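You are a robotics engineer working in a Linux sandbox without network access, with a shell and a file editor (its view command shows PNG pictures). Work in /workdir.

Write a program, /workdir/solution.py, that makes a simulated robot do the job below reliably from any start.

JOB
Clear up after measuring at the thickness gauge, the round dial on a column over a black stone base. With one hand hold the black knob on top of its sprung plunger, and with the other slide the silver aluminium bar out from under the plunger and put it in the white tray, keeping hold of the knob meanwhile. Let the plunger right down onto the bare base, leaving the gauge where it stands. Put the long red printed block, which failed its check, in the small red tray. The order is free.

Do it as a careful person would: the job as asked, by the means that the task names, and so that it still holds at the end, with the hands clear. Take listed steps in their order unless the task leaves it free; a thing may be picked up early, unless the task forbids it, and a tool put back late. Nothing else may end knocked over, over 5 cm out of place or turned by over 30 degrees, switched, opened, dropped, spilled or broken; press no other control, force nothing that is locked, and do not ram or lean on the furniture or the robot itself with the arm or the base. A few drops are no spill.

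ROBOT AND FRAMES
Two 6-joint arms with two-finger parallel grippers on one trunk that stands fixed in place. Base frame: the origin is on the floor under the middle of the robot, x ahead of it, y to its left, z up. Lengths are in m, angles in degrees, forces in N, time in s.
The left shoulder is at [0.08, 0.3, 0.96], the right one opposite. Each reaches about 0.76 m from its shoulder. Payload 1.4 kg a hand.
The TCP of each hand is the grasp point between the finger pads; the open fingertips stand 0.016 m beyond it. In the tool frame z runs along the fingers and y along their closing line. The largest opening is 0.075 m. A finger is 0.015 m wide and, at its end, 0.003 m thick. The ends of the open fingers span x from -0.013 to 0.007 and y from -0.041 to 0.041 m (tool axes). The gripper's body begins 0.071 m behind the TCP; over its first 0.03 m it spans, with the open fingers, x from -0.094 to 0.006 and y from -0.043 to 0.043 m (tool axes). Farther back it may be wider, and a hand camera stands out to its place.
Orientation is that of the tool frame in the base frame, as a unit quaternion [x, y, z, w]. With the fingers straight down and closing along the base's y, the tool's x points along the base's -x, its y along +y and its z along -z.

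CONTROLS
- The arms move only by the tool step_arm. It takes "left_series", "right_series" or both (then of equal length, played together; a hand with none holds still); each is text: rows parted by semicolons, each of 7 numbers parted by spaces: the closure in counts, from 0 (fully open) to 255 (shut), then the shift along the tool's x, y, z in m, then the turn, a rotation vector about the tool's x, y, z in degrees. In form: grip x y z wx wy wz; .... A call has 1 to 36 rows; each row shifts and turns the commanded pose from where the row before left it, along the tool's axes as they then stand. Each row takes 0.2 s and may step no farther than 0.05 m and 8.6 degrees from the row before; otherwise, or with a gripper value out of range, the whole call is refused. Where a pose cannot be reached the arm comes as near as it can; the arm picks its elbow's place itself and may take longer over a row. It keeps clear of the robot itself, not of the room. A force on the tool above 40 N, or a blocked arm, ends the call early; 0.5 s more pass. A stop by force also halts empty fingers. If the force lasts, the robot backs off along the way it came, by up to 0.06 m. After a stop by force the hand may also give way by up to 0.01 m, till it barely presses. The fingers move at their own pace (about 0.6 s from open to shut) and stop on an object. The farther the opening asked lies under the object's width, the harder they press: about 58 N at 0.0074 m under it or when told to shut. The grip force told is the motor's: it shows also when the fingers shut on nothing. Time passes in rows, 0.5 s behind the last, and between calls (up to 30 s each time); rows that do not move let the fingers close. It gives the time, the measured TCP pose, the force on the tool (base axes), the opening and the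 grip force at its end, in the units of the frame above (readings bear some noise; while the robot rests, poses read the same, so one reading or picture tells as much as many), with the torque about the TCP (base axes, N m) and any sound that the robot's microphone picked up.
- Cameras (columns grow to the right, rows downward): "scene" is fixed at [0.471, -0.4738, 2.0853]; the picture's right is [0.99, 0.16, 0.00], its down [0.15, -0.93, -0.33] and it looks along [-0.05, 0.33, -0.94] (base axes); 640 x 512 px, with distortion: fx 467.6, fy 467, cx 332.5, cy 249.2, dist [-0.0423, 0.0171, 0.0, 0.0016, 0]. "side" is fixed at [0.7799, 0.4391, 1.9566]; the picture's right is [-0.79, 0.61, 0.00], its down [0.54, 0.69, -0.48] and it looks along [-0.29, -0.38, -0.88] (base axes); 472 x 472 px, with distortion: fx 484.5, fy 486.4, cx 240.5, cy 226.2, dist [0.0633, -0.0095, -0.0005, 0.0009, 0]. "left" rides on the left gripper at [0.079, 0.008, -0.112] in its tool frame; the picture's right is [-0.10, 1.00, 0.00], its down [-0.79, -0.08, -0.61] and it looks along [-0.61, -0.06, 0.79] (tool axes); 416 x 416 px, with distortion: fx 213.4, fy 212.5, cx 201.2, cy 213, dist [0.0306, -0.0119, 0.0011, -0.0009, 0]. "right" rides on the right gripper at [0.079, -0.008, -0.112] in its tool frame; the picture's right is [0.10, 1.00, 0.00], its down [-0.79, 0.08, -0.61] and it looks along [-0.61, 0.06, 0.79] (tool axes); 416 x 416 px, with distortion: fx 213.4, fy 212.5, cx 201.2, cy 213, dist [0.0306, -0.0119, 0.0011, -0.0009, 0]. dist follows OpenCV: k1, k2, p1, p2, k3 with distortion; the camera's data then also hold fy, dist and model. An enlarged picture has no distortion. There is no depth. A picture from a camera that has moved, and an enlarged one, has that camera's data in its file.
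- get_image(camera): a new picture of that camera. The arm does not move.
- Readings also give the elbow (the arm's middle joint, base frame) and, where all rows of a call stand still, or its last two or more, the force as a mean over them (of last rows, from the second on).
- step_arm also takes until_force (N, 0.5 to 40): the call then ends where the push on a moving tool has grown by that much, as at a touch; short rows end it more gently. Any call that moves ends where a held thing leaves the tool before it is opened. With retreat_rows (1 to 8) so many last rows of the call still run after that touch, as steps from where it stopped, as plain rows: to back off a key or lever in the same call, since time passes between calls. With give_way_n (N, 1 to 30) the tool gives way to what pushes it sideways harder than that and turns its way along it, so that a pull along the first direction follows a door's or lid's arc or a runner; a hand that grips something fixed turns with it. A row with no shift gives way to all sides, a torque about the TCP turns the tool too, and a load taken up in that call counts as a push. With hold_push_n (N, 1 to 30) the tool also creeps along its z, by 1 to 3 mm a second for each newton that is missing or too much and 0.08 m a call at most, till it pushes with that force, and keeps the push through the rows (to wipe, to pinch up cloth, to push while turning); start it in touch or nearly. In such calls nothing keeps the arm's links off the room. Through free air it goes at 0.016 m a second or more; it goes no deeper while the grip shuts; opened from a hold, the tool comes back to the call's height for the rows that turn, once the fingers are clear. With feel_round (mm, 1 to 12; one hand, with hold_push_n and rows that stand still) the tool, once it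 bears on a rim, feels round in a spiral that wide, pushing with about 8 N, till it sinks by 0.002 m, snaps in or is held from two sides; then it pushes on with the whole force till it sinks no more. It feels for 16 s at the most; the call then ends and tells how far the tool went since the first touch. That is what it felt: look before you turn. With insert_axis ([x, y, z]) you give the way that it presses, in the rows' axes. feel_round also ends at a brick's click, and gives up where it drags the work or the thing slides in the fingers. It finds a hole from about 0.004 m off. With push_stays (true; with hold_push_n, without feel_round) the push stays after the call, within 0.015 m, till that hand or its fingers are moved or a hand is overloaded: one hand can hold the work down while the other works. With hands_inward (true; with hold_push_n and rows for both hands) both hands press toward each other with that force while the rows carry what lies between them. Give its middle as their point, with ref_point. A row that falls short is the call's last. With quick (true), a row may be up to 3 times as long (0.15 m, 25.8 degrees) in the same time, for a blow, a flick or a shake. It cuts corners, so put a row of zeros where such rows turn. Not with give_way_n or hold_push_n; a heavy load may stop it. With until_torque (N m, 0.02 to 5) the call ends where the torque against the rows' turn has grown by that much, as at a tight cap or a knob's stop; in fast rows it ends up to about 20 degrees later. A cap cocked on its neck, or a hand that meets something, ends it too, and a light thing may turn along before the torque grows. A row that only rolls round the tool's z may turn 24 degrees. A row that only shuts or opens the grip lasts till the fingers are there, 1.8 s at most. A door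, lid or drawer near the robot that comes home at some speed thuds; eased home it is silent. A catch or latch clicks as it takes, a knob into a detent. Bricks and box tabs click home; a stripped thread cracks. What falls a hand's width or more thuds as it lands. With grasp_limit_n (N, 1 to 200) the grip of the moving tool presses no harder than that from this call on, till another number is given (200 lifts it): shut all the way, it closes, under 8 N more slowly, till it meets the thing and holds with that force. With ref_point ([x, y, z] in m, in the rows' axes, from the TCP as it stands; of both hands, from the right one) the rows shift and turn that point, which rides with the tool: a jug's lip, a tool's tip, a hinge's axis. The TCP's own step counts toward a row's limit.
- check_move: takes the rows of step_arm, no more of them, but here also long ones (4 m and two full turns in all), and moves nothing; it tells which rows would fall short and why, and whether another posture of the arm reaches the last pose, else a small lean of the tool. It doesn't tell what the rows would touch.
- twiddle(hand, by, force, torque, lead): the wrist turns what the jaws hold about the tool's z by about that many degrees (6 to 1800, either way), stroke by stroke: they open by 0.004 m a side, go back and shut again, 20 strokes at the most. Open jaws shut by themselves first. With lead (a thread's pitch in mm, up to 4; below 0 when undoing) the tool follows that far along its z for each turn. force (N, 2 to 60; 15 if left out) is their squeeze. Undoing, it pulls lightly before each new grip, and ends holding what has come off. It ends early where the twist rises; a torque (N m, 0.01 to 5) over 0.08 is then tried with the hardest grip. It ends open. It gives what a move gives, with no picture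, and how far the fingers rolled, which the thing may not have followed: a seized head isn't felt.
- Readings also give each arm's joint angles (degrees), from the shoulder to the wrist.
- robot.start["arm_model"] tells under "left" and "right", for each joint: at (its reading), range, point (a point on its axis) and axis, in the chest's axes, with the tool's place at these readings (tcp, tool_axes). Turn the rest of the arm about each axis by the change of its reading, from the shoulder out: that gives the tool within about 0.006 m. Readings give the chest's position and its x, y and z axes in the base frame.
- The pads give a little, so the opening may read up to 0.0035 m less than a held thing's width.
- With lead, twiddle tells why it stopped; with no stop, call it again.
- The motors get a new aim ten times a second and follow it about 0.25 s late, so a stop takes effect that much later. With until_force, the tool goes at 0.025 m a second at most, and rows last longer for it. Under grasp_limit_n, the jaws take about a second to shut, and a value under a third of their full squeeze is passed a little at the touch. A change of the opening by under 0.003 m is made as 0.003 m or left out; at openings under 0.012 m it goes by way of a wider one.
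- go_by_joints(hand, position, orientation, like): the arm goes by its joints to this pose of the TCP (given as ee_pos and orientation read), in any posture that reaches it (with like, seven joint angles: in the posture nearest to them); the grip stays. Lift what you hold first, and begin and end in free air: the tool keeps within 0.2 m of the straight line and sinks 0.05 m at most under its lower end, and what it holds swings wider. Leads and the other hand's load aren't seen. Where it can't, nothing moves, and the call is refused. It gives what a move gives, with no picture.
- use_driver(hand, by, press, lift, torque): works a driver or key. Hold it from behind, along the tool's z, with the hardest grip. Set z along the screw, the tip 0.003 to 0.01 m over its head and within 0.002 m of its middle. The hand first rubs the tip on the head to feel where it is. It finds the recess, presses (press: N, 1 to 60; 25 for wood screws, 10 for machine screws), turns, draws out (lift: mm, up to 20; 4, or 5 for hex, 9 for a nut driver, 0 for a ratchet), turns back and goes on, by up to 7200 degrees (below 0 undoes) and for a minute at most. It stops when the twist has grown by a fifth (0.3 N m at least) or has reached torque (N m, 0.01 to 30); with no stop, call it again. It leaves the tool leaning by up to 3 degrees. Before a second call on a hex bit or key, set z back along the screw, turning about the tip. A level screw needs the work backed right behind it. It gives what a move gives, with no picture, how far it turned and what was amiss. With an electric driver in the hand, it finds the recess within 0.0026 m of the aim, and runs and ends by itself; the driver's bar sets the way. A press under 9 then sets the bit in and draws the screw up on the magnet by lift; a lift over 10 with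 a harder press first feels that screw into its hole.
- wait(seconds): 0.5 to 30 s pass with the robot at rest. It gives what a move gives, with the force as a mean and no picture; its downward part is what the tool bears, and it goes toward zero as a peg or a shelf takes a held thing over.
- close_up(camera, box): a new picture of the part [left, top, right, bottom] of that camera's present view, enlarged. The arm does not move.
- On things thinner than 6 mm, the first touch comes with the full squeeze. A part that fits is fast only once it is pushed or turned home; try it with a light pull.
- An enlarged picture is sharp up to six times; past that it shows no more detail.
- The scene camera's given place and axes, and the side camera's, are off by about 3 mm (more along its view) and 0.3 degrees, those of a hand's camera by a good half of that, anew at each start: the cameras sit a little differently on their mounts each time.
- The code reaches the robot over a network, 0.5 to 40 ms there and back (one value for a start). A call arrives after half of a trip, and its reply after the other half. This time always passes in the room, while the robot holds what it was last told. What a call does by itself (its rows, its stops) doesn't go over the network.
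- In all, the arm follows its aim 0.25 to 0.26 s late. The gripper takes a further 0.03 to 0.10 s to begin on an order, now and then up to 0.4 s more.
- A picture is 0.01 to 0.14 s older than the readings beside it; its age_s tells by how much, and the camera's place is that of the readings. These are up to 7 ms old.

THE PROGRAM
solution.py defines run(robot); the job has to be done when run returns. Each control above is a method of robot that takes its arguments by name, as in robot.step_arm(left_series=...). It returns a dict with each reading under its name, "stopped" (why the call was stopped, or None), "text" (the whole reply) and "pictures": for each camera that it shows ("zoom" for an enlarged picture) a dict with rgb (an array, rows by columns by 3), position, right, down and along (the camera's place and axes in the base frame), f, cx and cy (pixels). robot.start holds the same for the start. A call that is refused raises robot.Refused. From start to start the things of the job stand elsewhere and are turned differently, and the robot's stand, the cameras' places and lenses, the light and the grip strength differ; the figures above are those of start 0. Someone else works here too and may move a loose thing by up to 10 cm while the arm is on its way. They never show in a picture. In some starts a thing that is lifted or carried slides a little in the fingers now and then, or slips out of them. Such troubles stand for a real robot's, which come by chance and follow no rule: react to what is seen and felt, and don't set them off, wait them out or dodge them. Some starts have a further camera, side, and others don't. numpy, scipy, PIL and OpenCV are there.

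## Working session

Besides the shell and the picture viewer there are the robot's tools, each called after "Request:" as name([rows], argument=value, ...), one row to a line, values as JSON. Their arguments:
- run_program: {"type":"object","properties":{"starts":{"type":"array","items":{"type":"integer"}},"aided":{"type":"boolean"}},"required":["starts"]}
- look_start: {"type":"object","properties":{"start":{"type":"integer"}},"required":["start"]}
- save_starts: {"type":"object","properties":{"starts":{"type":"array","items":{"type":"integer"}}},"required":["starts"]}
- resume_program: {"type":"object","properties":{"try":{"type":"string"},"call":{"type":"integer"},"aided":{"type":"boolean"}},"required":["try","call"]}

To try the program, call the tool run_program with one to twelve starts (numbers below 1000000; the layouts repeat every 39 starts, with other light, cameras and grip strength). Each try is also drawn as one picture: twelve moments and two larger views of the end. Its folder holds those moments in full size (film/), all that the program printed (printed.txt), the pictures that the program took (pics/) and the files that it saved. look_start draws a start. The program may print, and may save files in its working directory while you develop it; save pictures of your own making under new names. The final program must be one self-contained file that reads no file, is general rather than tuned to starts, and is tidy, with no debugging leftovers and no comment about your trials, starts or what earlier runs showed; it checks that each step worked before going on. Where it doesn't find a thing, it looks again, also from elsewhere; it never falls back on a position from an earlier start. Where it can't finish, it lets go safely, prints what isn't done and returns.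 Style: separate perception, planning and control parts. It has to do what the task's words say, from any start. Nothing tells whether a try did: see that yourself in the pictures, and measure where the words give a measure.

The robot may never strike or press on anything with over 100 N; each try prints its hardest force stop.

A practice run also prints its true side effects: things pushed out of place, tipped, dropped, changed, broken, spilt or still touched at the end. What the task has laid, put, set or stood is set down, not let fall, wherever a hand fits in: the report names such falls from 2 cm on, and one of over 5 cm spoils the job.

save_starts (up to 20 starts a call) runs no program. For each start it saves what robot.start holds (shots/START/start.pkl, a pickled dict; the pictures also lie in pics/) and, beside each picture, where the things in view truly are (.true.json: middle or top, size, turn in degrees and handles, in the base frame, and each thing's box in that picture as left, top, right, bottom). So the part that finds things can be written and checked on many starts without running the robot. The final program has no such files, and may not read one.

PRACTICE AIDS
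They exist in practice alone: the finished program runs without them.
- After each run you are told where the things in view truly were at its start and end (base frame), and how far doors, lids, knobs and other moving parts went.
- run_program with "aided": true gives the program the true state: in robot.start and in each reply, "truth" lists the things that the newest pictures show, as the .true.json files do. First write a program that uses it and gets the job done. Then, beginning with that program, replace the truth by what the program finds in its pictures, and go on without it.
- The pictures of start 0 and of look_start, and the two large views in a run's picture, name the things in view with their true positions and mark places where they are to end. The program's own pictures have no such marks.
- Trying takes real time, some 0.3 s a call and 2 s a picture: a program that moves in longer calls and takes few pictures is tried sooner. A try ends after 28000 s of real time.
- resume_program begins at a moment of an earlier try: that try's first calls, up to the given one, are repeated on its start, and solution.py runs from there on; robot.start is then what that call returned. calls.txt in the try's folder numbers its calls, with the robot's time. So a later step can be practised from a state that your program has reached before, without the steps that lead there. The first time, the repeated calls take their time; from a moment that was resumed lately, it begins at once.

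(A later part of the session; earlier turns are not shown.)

View /workdir/view/a.png

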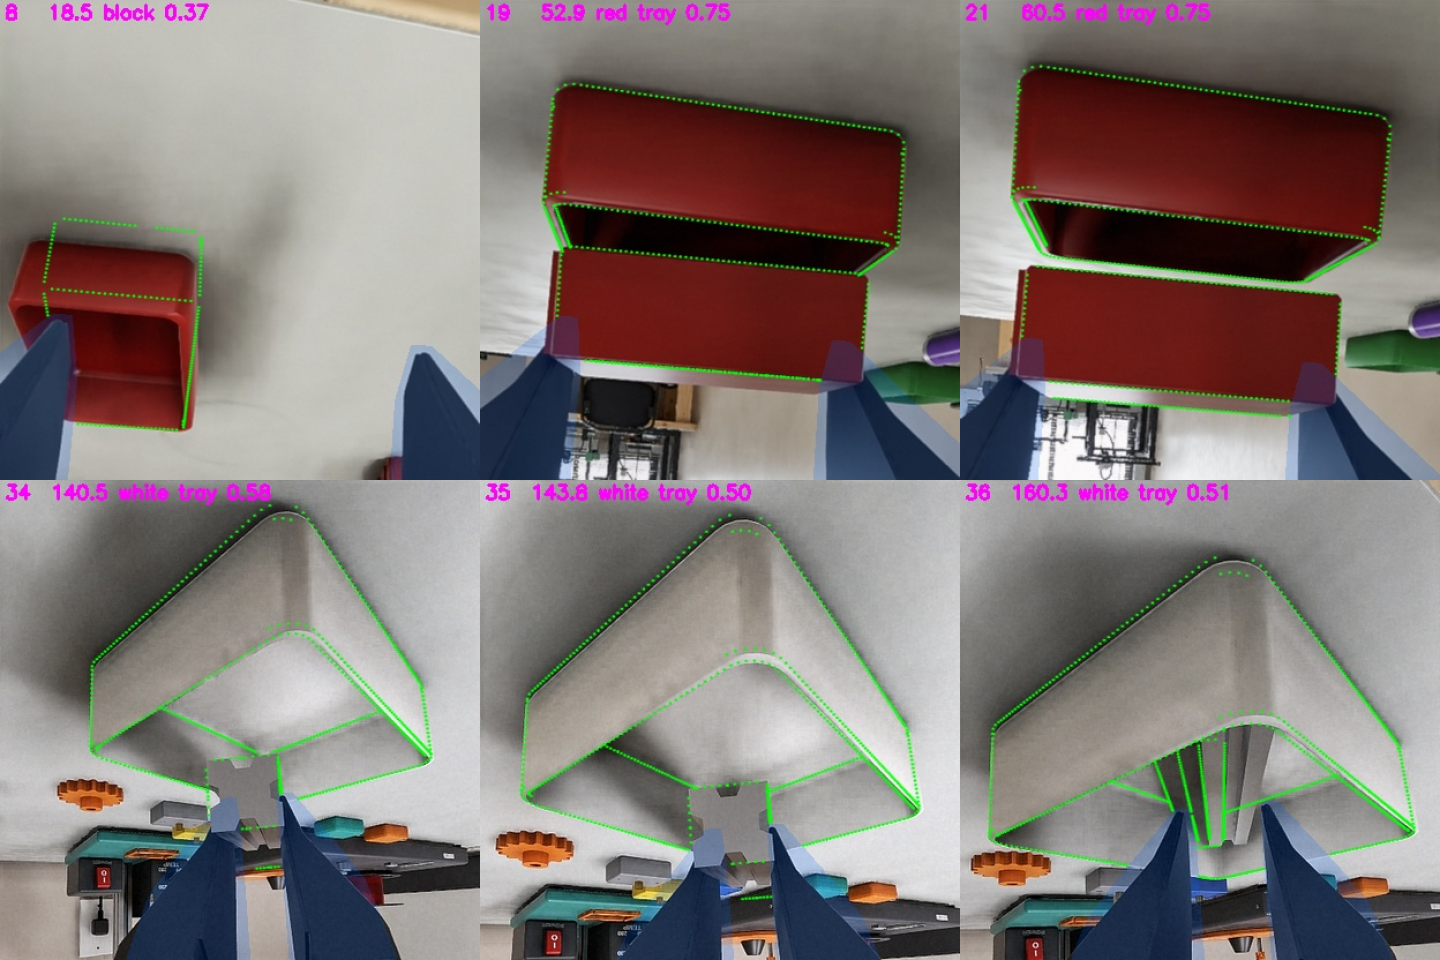

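```bash
cd /workdir/runs; head -12 010_start3/log.txt | cut -c1-150; echo ...; awk '$1>95' 010_start3/log.txt | cut -c1-170 | grep -v '^ *File\|^    [a-z~]' | head -60
```

```text
   4.3 locate r gauge
   4.3   examine#0 scene gauge 0.67 [ 0.525 -0.02   0.975] 0 [0.67 0.87 0.78]
   4.3 locate r block
   4.3   examine#1 scene block 0.78 [ 0.526 -0.377  0.872] 4 [0.78]
   4.3 locate r red tray
   4.3   examine#2 scene red tray 0.34 [ 0.67  -0.248  0.873] -83 [0.34]
   4.3   examine#3 scene red tray 0.71 [ 0.528 -0.375  0.873] 4 [0.71]
   4.3 locate l white tray
   4.3   examine#4 scene white tray 0.57 [0.547 0.259 0.88 ] 29 [0.57]
   4.3 put r block,red tray
   4.3 locate r red tray
   4.3   examine#5 scene red tray 0.71 [ 0.528 -0.375  0.873] 4 [0.71]
...
  98.7    creep r 5 len 30 off [0.4 1.  1.1 0.9 0.9] F [-0.5, -0.7, 0.6]
  98.7 sees_inside r block,red tray
  98.7   look#29 r red tray,block 2 [0.76 0.8 ] [278 175] corr [-0.1  0.7  0.5] [ 0.2  0.  -0.1] own [-0.2 -0.3  0.2 -0.1 -0.1 -0.1  0.1 -0.2  0.6]
  98.7 hold_knob r 
 100.0 view r gauge,plunger,bar
 108.3   look#30 r gauge,plunger,bar 3 [0.71 0.72 0.7 ] [352  93 200] corr [-0.6 -1.8 -0.3] [-0.5 -0.1 -0.5] own [-0.2 -0.  -0.  -0.2  0.1  0.   0.3]
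 110.9   look#31 r gauge,plunger 2 [0.72 0.69] [240  92] corr [ 0.6  1.6 -0.7] [-0.2  0.2  0.2] own [-0.1 -0.1 -0.1 -0. ]
 113.3   look#32 r gauge,plunger 2 [0.69 0.71] [275 126] corr [0.2 0.5 0.2] [-0.2  0.2 -0. ] own [-0.1 -0.1 -0.1  0.1]
 113.3 align r gauge,plunger
 114.6    settle r 1 [ 1.2 -1.1  2.9] -> [-0.9 -0.3  0.1] 0.4
 114.6   look#33 r gauge,plunger 2 [0.68 0.7 ] [271 130] corr [-0.8  1.7  0.3] [-0.   0.1  0.1] own [-0.1  0.1 -0.3  0.1]
 116.8    settle r 2 [ 0.1 -2.4 -0.4] -> [-1.  -1.2 -0.7] 0.6
 116.8   look#34 r gauge,plunger 2 [0.69 0.72] [273 130] corr [-0.1  0.3 -0.1] [-0.1  0.   0.1] own [-0.   0.  -0.1 -0. ]
 121.0    grip r (20,) 21.2 19.9
 121.0 reach_for_bar l 
 122.1 view l gauge,bar,plunger
 126.1   mount left 0.80 [-0.1  1.2  0.4]
 126.1   look#36 l gauge,bar,plunger 3 [0.77 0.44 0.64] [296  76  55] corr [-6.1  5.6 -4.3] [1.1 3.  1. ] own [ 0.1  0.3  0.3 -0.3 -0.1 -0.  -0. ]
 129.5   look#37 l gauge,bar,plunger 3 [0.66 0.6  0.73] [308  36  46] corr [ 0.4  0.6 -2.3] [0.3 0.1 0.1] own [ 0.   0.1  0.1  0.2 -0.1  0.  -0. ]
 129.5 align l gauge,bar,plunger
 135.4    creep l 6 len 35 off [2.6 1.  2.1 2.8 0.9 1.3] F [-3.7, 1.7, -0.2]
 135.4   look#38 l gauge,bar,plunger 3 [0.69 0.64 0.81] [313  36  44] corr [0.2 0.3 0.2] [-0.   0.1 -0.2] own [ 0.1 -0.1 -0.1 -0.  -0.  -0.   0.1]
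 135.4 move_plunger r 
 140.5    settle r 3 [ 0.5 -1.   6.3] -> [ 0.7 -0.4  1.8] 0.9
 140.5    creep r 5 len 12 off [0.1 1.1 0.3 0.3 0.8] F [-1.0, -1.6, -5.4]
 140.5 slide_bar_out l 
 140.5 take l bar
 142.2    grip l (40,) 19.4 39.3
 146.9    creep l 5 len 31 off [1.4 0.8 0.5 1.1 0.7] F [6.0, -2.3, 0.8]
 146.9 let_go l 
 152.7    creep l 5 len 32 off [1.3 0.7 1.7 2.4 0.8] F [-0.6, 1.0, 1.0]
 152.7   look#39 l gauge,bar,plunger 3 [0.67 0.55 0.69] [299  43  42] corr [-0.   0.1 -0.4] [ 0.1  0.1 -0.1] own [-0.2  0.5 -0.1 -0.2 -0.   0.1  0.3]
 152.7 take l bar
 154.8    grip l (40,) 19.4 37.9
 160.5    creep l 6 len 36 off [0.6 0.6 1.4 2.7 3.3 3.7] F [1.8, -1.7, -1.2]
 162.3 put l bar,white tray
 162.3 locate l white tray
 162.3   examine#40 scene white tray 0.50 [0.547 0.257 0.88 ] 31 [0.5]
 162.3   examine#41 scene white tray 0.42 [0.841 0.606 0.88 ] -90 [0.42]
 162.3   examine#42 scene white tray 0.41 [0.852 0.596 0.88 ] 0 [0.41]
 162.3   examine#43 scene white tray 0.27 [ 0.498 -0.147  0.88 ] -90 [0.27]
 162.3   examine#44 scene white tray 0.26 [ 0.384 -0.473  0.88 ] -90 [0.26]
 162.3   examine#45 scene white tray 0.26 [ 0.865 -0.507  0.88 ] -90 [0.26]
 162.3   examine#46 scene white tray 0.27 [0.387 0.536 0.88 ] -90 [0.27]
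 162.3   examine#47 scene white tray 0.20 [0.81  0.318 0.88 ] -1 [0.2]
 162.3   examine#48 scene white tray 0.21 [0.816 0.404 0.88 ] -0 [0.21]
 162.3 lay l white tray
 162.3 stop_over l white tray
 162.3 SETBACK the white tray cannot be reached
 162.3 recover l 
 162.3 withdraw l 
 170.0 put l bar,white tray
 170.0 locate l white tray
 170.0   examine#49 scene white tray 0.43 [0.841 0.605 0.88 ] -90 [0.43]
 170.0   examine#50 scene white tray 0.42 [0.841 0.606 0.88 ] -90 [0.42]
 170.0   examine#51 scene white tray 0.40 [0.852 0.596 0.88 ] 0 [0.4]
 170.0   examine#52 scene white tray 0.26 [ 0.498 -0.146  0.88 ] -90 [0.26]
 170.0   examine#53 scene white tray 0.25 [0.385 0.545 0.88 ] -93 [0.25]
 170.0   examine#54 scene white tray 0.26 [ 0.865 -0.507  0.88 ] -90 [0.26]
 170.0   examine#55 scene white tray 0.24 [ 0.389 -0.465  0.88 ] -90 [0.24]
```

```bash
cd /workdir/dev; wc -l src/*.py hooks.py; cat mk.sh; cat src/10_geometry.py
```

```text
  289 src/10_geometry.py
  137 src/15_arm.py
  225 src/20_picture.py
   77 src/25_search.py
  198 src/30_eyes.py
  135 src/40_paths.py
  186 src/45_plans.py
  155 src/50_control.py
  330 src/60_job.py
   76 hooks.py
 1808 total
#!/bin/bash
cd /workdir/dev; if [ "$1" = final ]; then cat src/*.py > ../solution.py; else cat src/*.py hooks.py > ../solution.py; fi; python -c "import ast;ast.parse(open('/workdir/solution.py').read())"; wc -l ../solution.py
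import collections
import itertools

import cv2
import numpy as np
from scipy.spatial.transform import Rotation

# ======================================================================================
# Geometry: poses, solids and the shapes of the things
# ======================================================================================

BENCH = 0.86                       # height of the bench top
X, Y, Z = np.eye(3)


def turn(axis, degrees):
    """Rotation matrix about a unit axis."""
    return cv2.Rodrigues(np.radians(degrees) * np.asarray(axis, float))[0]


def pose(rotation=np.eye(3), place=(0, 0, 0)):
    T = np.eye(4)
    T[:3, :3], T[:3, 3] = rotation, place
    return T


def standing(x, y, yaw, z=BENCH):
    return pose(turn(Z, yaw), (x, y, z))


def inverse(T):
    return pose(T[:3, :3].T, -T[:3, :3].T @ T[:3, 3])


def apply(T, points):
    return np.asarray(points) @ T[:3, :3].T + T[:3, 3]


def shifted(T, shift):
    return pose(T[:3, :3], T[:3, 3] + shift)


def yaw_of(T):
    return np.degrees(np.arctan2(T[1, 0], T[0, 0]))


def difference(A, B):
    """The shift (m) and the rotation vector (degrees) that lead from A to B, in base axes."""
    spin = Rotation.from_matrix(B[:3, :3] @ A[:3, :3].T).as_rotvec()
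    return B[:3, 3] - A[:3, 3], np.degrees(spin)


def apart(A, B):
    shift, spin = difference(A, B)
    return np.linalg.norm(shift), np.linalg.norm(spin)


def moved(T, shift, spin):
    return pose(turn(spin, 1) @ T[:3, :3], T[:3, 3] + shift)


def between(A, B, share):
    shift, spin = difference(A, B)
    return moved(A, share * shift, share * spin)


def along_line(a, b, spacing):
    """Evenly spread points on a line, each with the line's direction."""
    a, b = np.asarray(a, float), np.asarray(b, float)
    length = np.linalg.norm(b - a)
    count = max(1, int(length / spacing))
    points = a + np.outer((np.arange(count) + 0.5) / count, b - a)
    return np.hstack([points, np.tile((b - a) / length, (count, 1))])


def along_outline(half_x, half_y, radius, z, spacing):
    """Points and directions round a level rectangle with rounded corners (or a circle)."""
    samples = []
    cx, cy = half_x - radius, half_y - radius
    centres = np.array([(cx, cy, z), (-cx, cy, z), (-cx, -cy, z), (cx, -cy, z)])
    count = max(1, int(radius * np.pi / 2 / spacing))
    for k in range(4):
        angle = (k + (np.arange(count) + 0.5) / count) * np.pi / 2
        out = np.stack([np.cos(angle), np.sin(angle), 0 * angle], 1)
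        samples.append(np.hstack([centres[k] + radius * out, np.cross(Z, out)]))
        side = radius * turn(Z, 90 * (k + 1))[:, 0]
        a, b = centres[k] + side, centres[(k + 1) % 4] + side
        if np.linalg.norm(b - a) > spacing:
            samples.append(along_line(a, b, spacing))
    return np.vstack(samples)


class Box:
    """A box, given by its extents in the frame of its thing, or in a frame set in that."""

    def __init__(self, x, y, z, drawn=True, frame=np.eye(4)):
        extent = np.array([x, y, z], float)
        self.frame = frame @ pose(place=extent.mean(1))
        self.half = (extent[:, 1] - extent[:, 0]) / 2
        self.drawn = drawn

    def corners(self):
        return apply(self.frame, self.half * list(itertools.product((-1, 1), repeat=3)))

    def excess(self, p):
        return np.abs(p) - self.half

    def distance(self, points):
        over = self.excess(apply(inverse(self.frame), points))
        return np.linalg.norm(np.maximum(over, 0), axis=1) + np.minimum(over.max(1), 0)

    def passage(self, eye, rays, half):
        """Where rays from the eye enter and leave, as shares of their length."""
        a, b = (-half - eye) / rays, (half - eye) / rays
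        return np.minimum(a, b).max(1), np.maximum(a, b).min(1)

    def hides(self, eye, points):
        to_own = inverse(self.frame)
        eye = apply(to_own, eye)
        rays = apply(to_own, points) - eye + 1e-9
        enter, leave = self.passage(eye, rays, np.maximum(self.half - 0.0003, 0.0002))
        return (enter < leave) & (enter < 1) & (leave > 0)

    def own_edges(self, eye, spacing):
        lines = []
        for axis in range(3):
            for signs in itertools.product((-1, 1), repeat=2):
                middle = np.insert(signs, axis, 0) * self.half
                reach = np.eye(3)[axis] * max(self.half[axis] - 0.0015, 0.0005)
                lines.append(along_line(middle - reach, middle + reach, spacing))
        return np.vstack(lines)

    def edges(self, eye, spacing):
        own = self.own_edges(apply(inverse(self.frame), eye), spacing)
        return np.hstack([apply(self.frame, own[:, :3]), own[:, 3:] @ self.frame[:3, :3].T])


class Cylinder(Box):
    """A cylinder, upright unless it is given another rotation."""

    def __init__(self, centre, radius, length, rotation=np.eye(3)):
        self.frame = pose(rotation, centre)
        self.half = np.array([radius, radius, length / 2])
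        self.drawn = True

    def excess(self, p):
        return np.stack([np.hypot(p[:, 0], p[:, 1]), np.abs(p[:, 2])], 1) - self.half[1:]

    def passage(self, eye, rays, half):
        enter, leave = super().passage(eye, rays, half)
        a, b = (rays[:, :2] ** 2).sum(1), rays[:, :2] @ eye[:2]
        root = np.sqrt(np.maximum(b * b - a * (eye[:2] @ eye[:2] - half[0] ** 2), 0))
        return np.maximum(enter, (-b - root) / a), np.minimum(leave, (-b + root) / a)

    def own_edges(self, eye, spacing):
        radius, _, end = self.half
        lines = [along_outline(radius, radius, radius, z, spacing) for z in (-end, end)]
        away = np.hypot(eye[0], eye[1])
        if away > radius:
            for sign in (-1, 1):
                angle = np.arctan2(eye[1], eye[0]) + sign * np.arccos(radius / away)
                at = radius * np.array([np.cos(angle), np.sin(angle), 0])
                lines.append(along_line(at - end * Z, at + end * Z, spacing))
        return np.vstack(lines)


class Wire(Box):
    """A line through some points; it shows, but hides nothing."""

    def __init__(self, points):
        self.frame, self.points, self.drawn = pose(), points, True

    def hides(self, eye, points):
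        return np.zeros(len(points), bool)

    def own_edges(self, eye, spacing):
        return np.vstack([along_line(a, b, spacing) for a, b in zip(self.points, self.points[1:])])


class Fillet:
    """A rounded edge that runs level round a rectangle with rounded corners."""

    def __init__(self, half_x, half_y, rounding, z, radius):
        self.outline, self.radius = (half_x - radius, half_y - radius, rounding - radius, z), radius

    def edges(self, eye, spacing):
        line = along_outline(*self.outline, spacing)
        aside = np.cross(line[:, 3:], line[:, :3] - eye)
        aside = np.pad(self.radius * aside / np.linalg.norm(aside, axis=1, keepdims=True), ((0, 0), (0, 3)))
        return np.vstack([line + aside, line - aside]) if self.radius else line


class Flanks:
    """The upright silhouettes of a wall that runs round a rectangle with rounded corners."""

    def __init__(self, half_x, half_y, rounding, low, high):
        self.ring, self.rise = along_outline(half_x, half_y, rounding, low, 0.001)[:, :3], (high - low) * Z

    def edges(self, eye, spacing):
        rays = self.ring - eye
        bearing = np.arctan2(rays @ np.cross(Z, eye), -rays[:, :2] @ eye[:2])
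        return np.vstack([along_line(at, at + self.rise, spacing)
                          for at in self.ring[[bearing.argmin(), bearing.argmax()]]])


class Thing:
    """Solids and further visible outlines, with a pose whose origin is the middle of the foot."""

    def __init__(self, name, colour, size, solids, outlines=()):
        self.name, self.colour, self.size = name, colour, np.array(size)
        self.solids, self.outlines = solids, list(outlines)
        self.pose = None

    def at(self, T):
        other = Thing(self.name, self.colour, self.size, self.solids, self.outlines)
        other.pose = T
        return other

    @property
    def middle(self):
        return apply(self.pose, self.size[2] / 2 * Z)

    def resting(self, z=BENCH):
        """The thing as it would lie on a level surface right under it."""
        return self.at(standing(*self.middle[:2], yaw_of(self.pose), z))

    def corners(self):
        return apply(self.pose, np.vstack([solid.corners() for solid in self.solids]))

    def distance(self, points):
        own = apply(inverse(self.pose), points)
        return np.min([solid.distance(own) for solid in self.solids], axis=0)

    def hides(self, eye, points):
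        to_own = inverse(self.pose)
        eye, own = apply(to_own, eye), apply(to_own, points)
        return np.any([solid.hides(eye, own) for solid in self.solids], axis=0)

    def edges(self, eye, spacing):
        """Points on all edges that could show from the eye, and the edges' directions there."""
        eye = apply(inverse(self.pose), eye)
        parts = [solid for solid in self.solids if solid.drawn] + self.outlines
        own = np.vstack([part.edges(eye, spacing) for part in parts])
        return apply(self.pose, own[:, :3]), own[:, 3:] @ self.pose[:3, :3].T


def tray(name, colour, length, width, height, rounding, foot):
    a, b, lip = length / 2, width / 2, TRAY_WALL / 2
    wall = (foot, height - lip / 2)
    solids = [Box((foot - a, a - foot), (foot - b, b - foot), (0, TRAY_FLOOR), False)]
    ring = np.array([(a, rounding - b), (a, b - rounding), (a - rounding, b), (rounding - a, b)])
    ring = np.vstack([ring, -ring])
    for start, (dx, dy) in zip(ring, np.roll(ring, -1, 0) - ring):
        frame = standing(*start, np.degrees(np.arctan2(dy, dx)), 0)
        solids.append(Box((0, np.hypot(dx, dy)), (0, TRAY_WALL), wall, False, frame))
    outlines = [Fillet(a, b, rounding, height - lip, lip), Fillet(a, b, rounding, foot, foot), Flanks(a, b, rounding, *wall),
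                Fillet(a - TRAY_WALL, b - TRAY_WALL, rounding - TRAY_WALL, TRAY_FLOOR, 0)]
    return Thing(name, colour, (length, width, height), solids, outlines)


# The gauge's x points from the dial's face to the column. Its plunger is a thing of its
# own, with the origin under the foot.
STONE = 0.04                       # height of the gauge's base
PLUNGER_X = -0.033
KNOB_HEIGHT = 0.2045               # of the knob's middle over the plunger's foot
KNOB_WIDTH = 0.022
PLUNGER_TRAVEL = 0.04
GAUGE = Thing("gauge", "black", (0.16, 0.11, 0.23), [
    Box((-0.08, 0.08), (-0.055, 0.055), (0, STONE)),
    Cylinder((0.056, 0, 0.135), 0.009, 0.19),                             # column
    Box((-0.021, 0.07), (-0.013, 0.013), (0.152, 0.1715)),                # arm
    Box((0.014, 0.046), (-0.011, 0.011), (0.17, 0.184), False),           # power switch
    Cylinder((-0.034, 0, 0.16), 0.0382, 0.026, turn(Y, 90)),              # dial
    Box((-0.0478, -0.047), (-0.0265, 0.0265), (0.16, 0.182)),             # display
    Box((-0.053, -0.047), (-0.009, 0.009), (0.137, 0.149), False)])       # zero button
PLUNGER = Thing("plunger", "black", (KNOB_WIDTH, KNOB_WIDTH, 0.214), [
    Cylinder((0, 0, 0.0015), 0.004, 0.003),
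    Cylinder((0, 0, 0.1), 0.0023, 0.192),
    Cylinder((0, 0, KNOB_HEIGHT), 0.0109, 0.018)])
BAR = Thing("bar", "pale", (0.12, 0.02, 0.02), [
    Box((-0.06, 0.06), (-0.01, 0.01), (0, 0.02)),
    Box((-0.0595, 0.0595), (-0.003, 0.003), (0, 0.02)),                   # the slots' edges
    Box((-0.0595, 0.0595), (-0.01, 0.01), (0.007, 0.013))])
BLOCK = Thing("block", "red", (0.07, 0.04, 0.025), [Box((-0.035, 0.035), (-0.02, 0.02), (0, 0.025))])
TRAY_WALL, TRAY_FLOOR = 0.0023, 0.003
WHITE_TRAY = tray("white tray", "pale", 0.13, 0.11, 0.04, 0.01, 0.0015)
RED_TRAY = tray("red tray", "red", 0.08, 0.056, 0.026, 0.0057, 0.0022)
```

```bash
cd /workdir/dev; cat src/15_arm.py src/20_picture.py
```

```text
# ======================================================================================
# Geometry: the arms
# ======================================================================================

JOINT_LOW = np.array([-148, -88, 15, -88, 2, -118.0])          # the elbow's: just short of straight
JOINT_HIGH = np.array([173, 118, 175, 88, 178, 118.0])
UPPER_ARM, FOREARM, WRIST = np.array([0, 0, 0.264]), np.array([0.245, 0, 0.06]), np.array([0.074, 0, 0])
SHOULDER_OFFSET = 0.02
WRIST_TO_TCP = np.array([0.044, 0, 0.1663])
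LEVEL_TOOL = np.array([[0, 0, 1.0], [0, 1, 0], [-1, 0, 0]])    # fingers ahead, camera below
OPEN = 0.075
PAD = np.array([-0.002, 0, 0.008])                             # middle of the fingers' ends

# A finger's outline in the tool frame: x, z and its thickness there.
FINGER = 0.001 * np.array([(-9, 16, 3), (6, 16, 3), (7, 0, 5.5), (8, -10, 8), (9, -25, 15), (12, -42, 18),
                           (10, -70, 20), (-40, -70, 20), (-90, -70, 12), (-88, -55, 10), (-64, -45, 9),
                           (-44, -31, 7), (-31, -18, 5), (-16, 6, 4)])
# The rest of the hand as spheres in the tool frame: x, y, z and radius.
PALM = 0.001 * np.array([(x, y, -82, 12) for x in (-83, -50, -17) for y in (-40, -14, 14, 40)]
                        + [(-44, 0, z, 32) for z in (-112, -138, -166)] + [(-86, 0, -105, 17)])
CAMERA_STALK = 0.001 * np.array([(x, 0, -123, 12) for x in (0, 20, 40, 60)]
                                + [(90, y, -123, 16) for y in (-9, 9)])
# The open fingers as a hand's camera sees them.
SILHOUETTE = 0.001 * np.array([(4.9, 52, -25.6), (5.6, 45, -10.5), (5.7, 40.1, 15.8), (5.3, 37.7, 15.6),
                               (-5, 37.6, 15.6), (-15.9, 37.8, 4.4), (-32.7, 38.4, -18.1)])
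FINGERS = Thing("fingers", "black", (0, 0, 0), [Wire(SILHOUETTE * (1, side, 1)) for side in (-1, 1)])


def tool_rotation(heading, pitch, roll=0.0):
    """Fingers pointing along a compass heading, pitched down from the level, and rolled."""
    return turn(Z, heading) @ turn(Y, pitch) @ turn(X, roll) @ LEVEL_TOOL


def heading_and_pitch(T):
    """Of a tool whose fingers close along a level line."""
    ahead = np.cross(T[:3, 1], Z)
    return np.degrees([np.arctan2(ahead[1], ahead[0]), np.arctan2(-T[2, 2], T[:3, 2] @ ahead)])


def finger_points(outline, opening, side):
    """The inner and outer face of one finger in the tool frame."""
    x, z, thickness = outline.T
    return np.vstack([np.stack([x, side * (opening / 2 + out * thickness), z], 1) for out in (0, 1)])


def as_spheres(points):
    return np.pad(points, ((0, 0), (0, 1)))


def hand_spheres(opening, spacing=0.009, padding=0.0):
    """The hand in the tool frame; the padding goes round all of it but the fingers."""
    rim = np.vstack([np.linspace(a, b, int(np.hypot(*(b - a)[:2]) / spacing) + 1, endpoint=False)
                     for a, b in zip(FINGER, np.roll(FINGER, -1, 0))])
    fingers = np.vstack([finger_points(rim, opening, side) for side in (-1, 1)])
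    return np.vstack([as_spheres(fingers), np.vstack([PALM, CAMERA_STALK]) + (0, 0, 0, padding)])


def carried(T, spheres):
    return np.hstack([apply(T, spheres[:, :3]), spheres[:, 3:]])


class Arm:
    """Kinematics of one arm; joint angles are the six moving ones as read, in degrees. Its
    errors are the six joints' offsets, a shift of the whole arm and a turn of the tool."""

    def __init__(self, side, errors=np.zeros(12)):
        self.side, self.errors = side, errors
        self.mirror = -1 if side == "left" else 1
        self.root = np.array([0.06, -0.3 * self.mirror, 0.96]) + errors[6:9]
        self.skew = turn(errors[9:], 1)

    def links(self, q):
        """Shoulder, elbow, the wrist's two joints, the wrist motor's axis, and the tool's pose."""
        q = q + self.errors[:6]
        R = turn(Z, self.mirror * q[0])
        shoulder = self.root + SHOULDER_OFFSET * R[:, 0]
        elbow = shoulder + R @ turn(Y, q[1]) @ UPPER_ARM
        bend = elbow + R @ turn(Y, q[1] + q[2] - 90) @ FOREARM
        R = R @ turn(Y, q[1] + q[2] + q[3] - 90)
        wrist = bend + R @ WRIST
        tool = R @ turn(Z, self.mirror * (90 - q[4])) @ turn(X, self.mirror * q[5]) @ LEVEL_TOOL
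        return shoulder, elbow, bend, wrist, R[:, 2], pose(tool @ self.skew, wrist + tool @ WRIST_TO_TCP)

    def tool(self, q):
        return self.links(q)[-1]

    def joints(self, T):
        """The joint angles for a pose of the tool, or None where the arm is too short."""
        tool = T[:3, :3] @ self.skew.T
        wrist = T[:3, 3] - tool @ WRIST_TO_TCP - self.root
        heading = np.degrees(np.arctan2(wrist[1], wrist[0]))
        N = turn(Z, -heading) @ tool @ LEVEL_TOOL.T
        pitch, swing = np.arctan2(-N[2, 0], N[0, 0]), np.arcsin(np.clip(N[1, 0], -1, 1))
        out = np.hypot(*wrist[:2]) - SHOULDER_OFFSET - WRIST[0] * np.cos(pitch)
        up = wrist[2] + WRIST[0] * np.sin(pitch)
        a, b = np.linalg.norm(UPPER_ARM), np.linalg.norm(FOREARM)
        cosine = (out * out + up * up - a * a - b * b) / (2 * a * b)
        if abs(cosine) > 1:
            return None
        fold = np.arccos(cosine)
        lean = np.arctan2(out, up) - np.arctan2(b * np.sin(fold), a + b * cosine)
        elbow = fold + np.arctan2(FOREARM[2], FOREARM[0])
        q = np.degrees([0, lean, elbow, pitch - lean - elbow + np.pi / 2, np.pi / 2 - self.mirror * swing,
                        self.mirror * np.arctan2(-N[1, 2], N[1, 1])])
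        q[0] = self.mirror * heading
        return q - self.errors[:6]

    def nudged(self, q, goal, weights, steps):
        """Joint angles near q that bring the tool closer to a goal. The weights rate what it
        misses the goal by, the steps are changes of the joints that count as much."""
        def miss(angles):
            return weights @ np.concatenate(difference(self.tool(angles), goal))

        now = miss(q)
        slopes = np.array([(now - miss(q + 0.1 * step)) / 0.1 for step in np.diag(steps)]).T
        return q + steps * np.linalg.solve(slopes.T @ slopes + np.eye(6), slopes.T @ now)

    def heading_to(self, point):
        return np.degrees(np.arctan2(*(point - self.root)[1::-1]))

    def link_spheres(self, q):
        """Spheres round the arm from the shoulder to the wrist."""
        shoulder, elbow, bend, wrist, motor, _ = self.links(q)
        centres = np.vstack([np.linspace(shoulder, elbow, 6), np.linspace(elbow, bend, 7)[1:],
                             (bend + wrist) / 2, wrist + 0.056 * motor])
        return np.hstack([centres, np.array([[0.045] * 4 + [0.055] * 4 + [0.042] * 4 + [0.042, 0.04]]).T])

    def spheres(self, q, hand):
        """Spheres round the whole arm; hand holds those of the hand, in the tool frame."""
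        return np.vstack([carried(self.tool(q), hand), self.link_spheres(q)])


def joint_room(q):
    """Degrees left to the nearest end of a joint's range."""
    return -np.inf if q is None else min((q - JOINT_LOW).min(), (JOINT_HIGH - q).min())


# ======================================================================================
# Perception: pictures, and fitting the shapes to the edges in them
# ======================================================================================

FAINT = 0.012                      # slope of log brightness per pixel that half counts as an edge


def sample(image, uv):
    """Bilinear values of an image at a two-dimensional array of pixel positions."""
    return cv2.remap(image, uv.astype(np.float32), None, cv2.INTER_LINEAR)


class Picture:
    """An undistorted picture with its camera."""

    def __init__(self, data):
        self.rgb = np.asarray(data["rgb"])
        self.eye = np.array(data["position"], float)
        self.axes = np.array([data["right"], data["down"], data["along"]], float)
        self.f = data["f"]
        self.centre = np.array([data["cx"], data["cy"]]) - 0.5
        self.size = np.array(self.rgb.shape[1::-1])
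        self.covered = np.zeros(self.rgb.shape[:2], np.uint8)
        self._slopes, self._fields = None, {}

    def move(self, T):
        self.eye, self.axes = apply(T, self.eye), self.axes @ T[:3, :3].T

    def depth(self, points):
        return (points - self.eye) @ self.axes[2]

    def project(self, points):
        own = (points - self.eye) @ self.axes.T
        return self.centre + self.f * own[..., :2] / np.maximum(own[..., 2:], 0.01)

    def on_level(self, uv, z):
        """The points at height z that show at these pixels."""
        uv = np.asarray(uv, float)
        rays = (uv - self.centre) / self.f @ self.axes[:2] + self.axes[2]
        return self.eye + rays * (z - self.eye[2]) / rays[..., 2:]

    def fill(self, mask, points, value=1):
        """Paints the convex hull of some points."""
        hull = cv2.convexHull(np.round(self.project(points)).astype(np.int32))
        cv2.fillConvexPoly(mask, hull, value)

    def shows(self, points, border=3):
        """Which points lie in the picture and are not covered by the robot."""
        uv = np.round(self.project(points)).astype(int)
        inside = (uv >= border).all(1) & (uv < self.size - border).all(1) & (self.depth(points) > 0.02)
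        uv = np.clip(uv, 0, self.size - 1)
        return inside & (self.covered[uv[:, 1], uv[:, 0]] == 0)

    @property
    def slopes(self):
        """Slopes of each colour's log brightness along the columns and along the rows."""
        if self._slopes is None:
            level = cv2.GaussianBlur(np.log(self.rgb.astype(np.float32) + 25), (0, 0), 0.8)
            self._slopes = [cv2.Sobel(level, -1, 1 - k, k, scale=0.125) for k in (0, 1)]
        return self._slopes

    def edge_field(self, blur):
        """Thinned edges as blurred vectors of doubled angle; plain texture averages out in it."""
        if not self._fields:
            gx, gy = self.slopes
            doubled = np.dstack([(gx * gx - gy * gy).mean(2), (2 * gx * gy).mean(2)])
            doubled = cv2.GaussianBlur(doubled, (0, 0), 0.7)
            power = np.linalg.norm(doubled, axis=2) + 1e-12
            angle = np.arctan2(doubled[..., 1], doubled[..., 0]) / 2
            grid = np.dstack(np.meshgrid(*map(np.arange, self.size)))
            across = np.dstack([np.cos(angle), np.sin(angle)])
            crest = (power >= sample(power, grid + across)) & (power >= sample(power, grid - across))
            self._fields[0] = doubled * (crest / (power + FAINT ** 2))[..., None]
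        if blur not in self._fields:
            self._fields[blur] = cv2.GaussianBlur(self._fields[0], (0, 0), blur) * np.float32(2.5 * blur)
        return self._fields[blur]

    def edges_across(self, uv, normals, reach):
        """Offsets and strengths (0 to 1) of the edges that cross short lines along the normals."""
        offsets = np.arange(-reach, reach + 0.1, 0.5)
        tangents = normals[:, ::-1] * (1, -1)
        line = uv[:, None] + offsets[:, None] * normals[:, None]
        gx, gy = (sum(sample(g, line + k * tangents[:, None]) for k in (-1.5, 0, 1.5)) / 3 for g in self.slopes)
        nx, ny = normals[:, 0, None, None], normals[:, 1, None, None]
        across = np.sqrt(((gx * nx + gy * ny) ** 2).mean(2))
        lengthwise = np.sqrt(((gx * ny - gy * nx) ** 2).mean(2))
        before, here, after = across[:, :-2], across[:, 1:-1], across[:, 2:]
        power = np.maximum(here - 1.5 * lengthwise[:, 1:-1], 0) ** 2
        strength = power / (power + FAINT ** 2) * ((here >= before) & (here > after))
        fine = 0.25 * (after - before) / np.maximum(2 * here - before - after, 1e-9)
        return offsets[1:-1] + np.clip(fine, -0.25, 0.25), strength


class Freedoms:
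    """Ways in which some of the fitted things may move together. Each row of twists is a
    shift (m) and a rotation vector (degrees) about the pivot, as large as is to be expected."""

    def __init__(self, members, pivot, twists):
        self.members, self.pivot, self.twists = list(members), np.asarray(pivot), np.atleast_2d(twists)

    def motion(self, amounts):
        twist = amounts @ self.twists
        rotation = turn(twist[3:], 1)
        return pose(rotation, self.pivot - rotation @ self.pivot + twist[:3])

    def velocities(self, points):
        return self.twists[:, :3] + np.cross(np.radians(self.twists[:, 3:]), (points - self.pivot)[:, None])


def sliding(members, pivot, spread, spread_yaw):
    """The freedoms of things that lie on a level surface."""
    return Freedoms(members, pivot, np.diag([spread, spread, 0, 0, 0, spread_yaw])[[0, 1, 5]])


def floating(members, pivot, spread, spread_turn):
    return Freedoms(members, pivot, np.diag([spread] * 3 + [spread_turn] * 3))


class Fit:
    """Moves things within their freedoms until their edges lie on those of a picture.
    Afterwards .things holds them as found, .seen how many points of each one's edges are in
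    view, and .support which share of these the picture bears out."""

    def __init__(self, picture, things, freedoms, blockers=()):
        self.picture, self.start, self.freedoms, self.blockers = picture, things, freedoms, list(blockers)
        ends = np.cumsum([0] + [len(group.twists) for group in freedoms])
        self.slices = [slice(a, b) for a, b in zip(ends, ends[1:])]
        self.amounts, self.certainty = np.zeros(ends[-1]), np.eye(ends[-1])
        self.things, self.score = things, 0.0
        self.support, self.seen = np.zeros(len(things)), np.zeros(len(things), int)

    def placed(self, amounts):
        poses = [thing.pose for thing in self.start]
        for group, part in zip(self.freedoms, self.slices):
            motion = group.motion(amounts[part])
            for k in group.members:
                poses[k] = motion @ poses[k]
        return [thing.at(T) for thing, T in zip(self.start, poses)]

    def linearised(self, amounts, spacing):
        """Visible edge points: pixel, normal, owner, and the pixel's change with each amount."""
        picture, things = self.picture, self.placed(amounts)
        parts = [thing.edges(picture.eye, spacing * max(picture.depth(thing.middle), 0.08) / picture.f)
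                 for thing in things]
        points, directions = (np.vstack(column) for column in zip(*parts))
        owner = np.repeat(np.arange(len(things)), [len(part[0]) for part in parts])
        uv = picture.project(points)
        tangents = (picture.project(points + 1e-4 * directions) - uv) * (picture.depth(points) / picture.f)[:, None]
        length = np.linalg.norm(tangents, axis=1)
        keep = picture.shows(points) & (length > 0.25e-4)
        for thing in things + self.blockers:
            keep[keep] = ~thing.hides(picture.eye, points[keep])
        points, uv, owner = points[keep], uv[keep], owner[keep]
        normals = (tangents[keep] / length[keep, None])[:, ::-1] * (1, -1)
        change = np.zeros((len(uv), 2, len(amounts)))
        for group, part in zip(self.freedoms, self.slices):
            own = np.isin(owner, group.members)
            nudged = picture.project(points[own, None] + 0.01 * group.velocities(points[own]))
            change[own, :, part] = (nudged - uv[own, None]).transpose(0, 2, 1) / 0.01
        return uv, normals, owner, change

    def guesses(self, count):
        """The best few amounts from a random search that narrows over ever sharper edges."""
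        uv, normals, _, change = self.linearised(self.amounts, 7)
        if len(uv) < 10:
            return []
        random = np.random.default_rng(0)
        pick = random.permutation(len(uv))[:220]
        uv, normals, change = uv[pick], normals[pick], change[pick]
        doubled = np.stack([normals[:, 0] ** 2 - normals[:, 1] ** 2, 2 * normals[:, 0] * normals[:, 1]], 1)
        across = np.einsum("ni,nik->nk", normals, change)
        stiffness, ways = np.linalg.eigh(across.T @ across / len(uv))
        pixels = np.sqrt(np.maximum(stiffness, 1e-9))
        flat = change.reshape(-1, len(self.amounts)).T.astype(np.float32)

        def rate(amounts, blur):
            at = uv.astype(np.float32) + (amounts.astype(np.float32) @ flat).reshape(len(amounts), -1, 2)
            value = np.einsum("mni,ni->m", sample(self.picture.edge_field(blur), at), doubled) / len(uv)
            return value - 0.004 * (amounts ** 2).sum(1)

        def best(amounts, blur, most):
            order = amounts[np.argsort(-rate(amounts, blur))[:1500]]
            kept = []
            while len(order) and len(kept) < most:
                kept.append(order[0])
                order = order[np.linalg.norm((order - order[0]) @ ways * pixels, axis=1) > blur]
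            return np.array(kept)

        blurs = [blur for blur in (8, 5, 3, 2, 1.5) if blur <= max(pixels.max() / 2, 2)]
        kept = best(1.3 * random.standard_normal((8000, len(self.amounts))), blurs[0], 80)
        for blur, most in zip(np.repeat(blurs, 2), itertools.chain((60, 40, 30), itertools.repeat(20))):
            steps = random.standard_normal((4000, len(self.amounts))) * np.minimum(0.6 * blur / pixels, 0.6)
            kept = best(np.vstack([kept, kept[np.arange(4000) % len(kept)] + steps @ ways.T]), blur, most)
        return kept[:count]

    def refined(self, amounts, widths):
        """A copy whose edges are drawn onto the picture's, counting those within a narrowing width."""
        result = Fit(self.picture, self.start, self.freedoms, self.blockers)
        for width in widths:
            uv, normals, owner, change = self.linearised(amounts, 4)
            if len(uv) < 10:
                return result
            offsets, strength = self.picture.edges_across(uv, normals, np.ceil(3 * width + 1))
            across = np.einsum("ni,nik->nk", normals, change)
            step = np.zeros(len(amounts))
            for _ in range(4):
                near = strength * np.exp(-0.5 * ((offsets - (across @ step)[:, None]) / width) ** 2)
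                total = near.sum(1)
                aim = (near * offsets).sum(1) / (total + 1e-9)
                weighted = across.T * (total / (total + 0.25)) * 0.1 / width ** 2
                certainty = weighted @ across + np.eye(len(step))
                step = np.linalg.solve(certainty, weighted @ aim - amounts)
            amounts = amounts + step
        found = near.max(1)
        result.amounts, result.certainty, result.things = amounts, certainty, self.placed(amounts)
        result.seen = np.bincount(owner, minlength=len(self.start))
        result.support = np.bincount(owner, found, len(self.start)) / np.maximum(result.seen, 1)
        result.score = found.sum() / (len(found) + 10) - 0.003 * amounts @ amounts
        return result

    def solved(self, tries=5):
        results = [self.refined(guess, (3, 2, 1.3)) for guess in [self.amounts, *self.guesses(tries)]]
        return self.refined(max(results, key=lambda result: result.score).amounts, (1.3, 1.0, 1.0))
```

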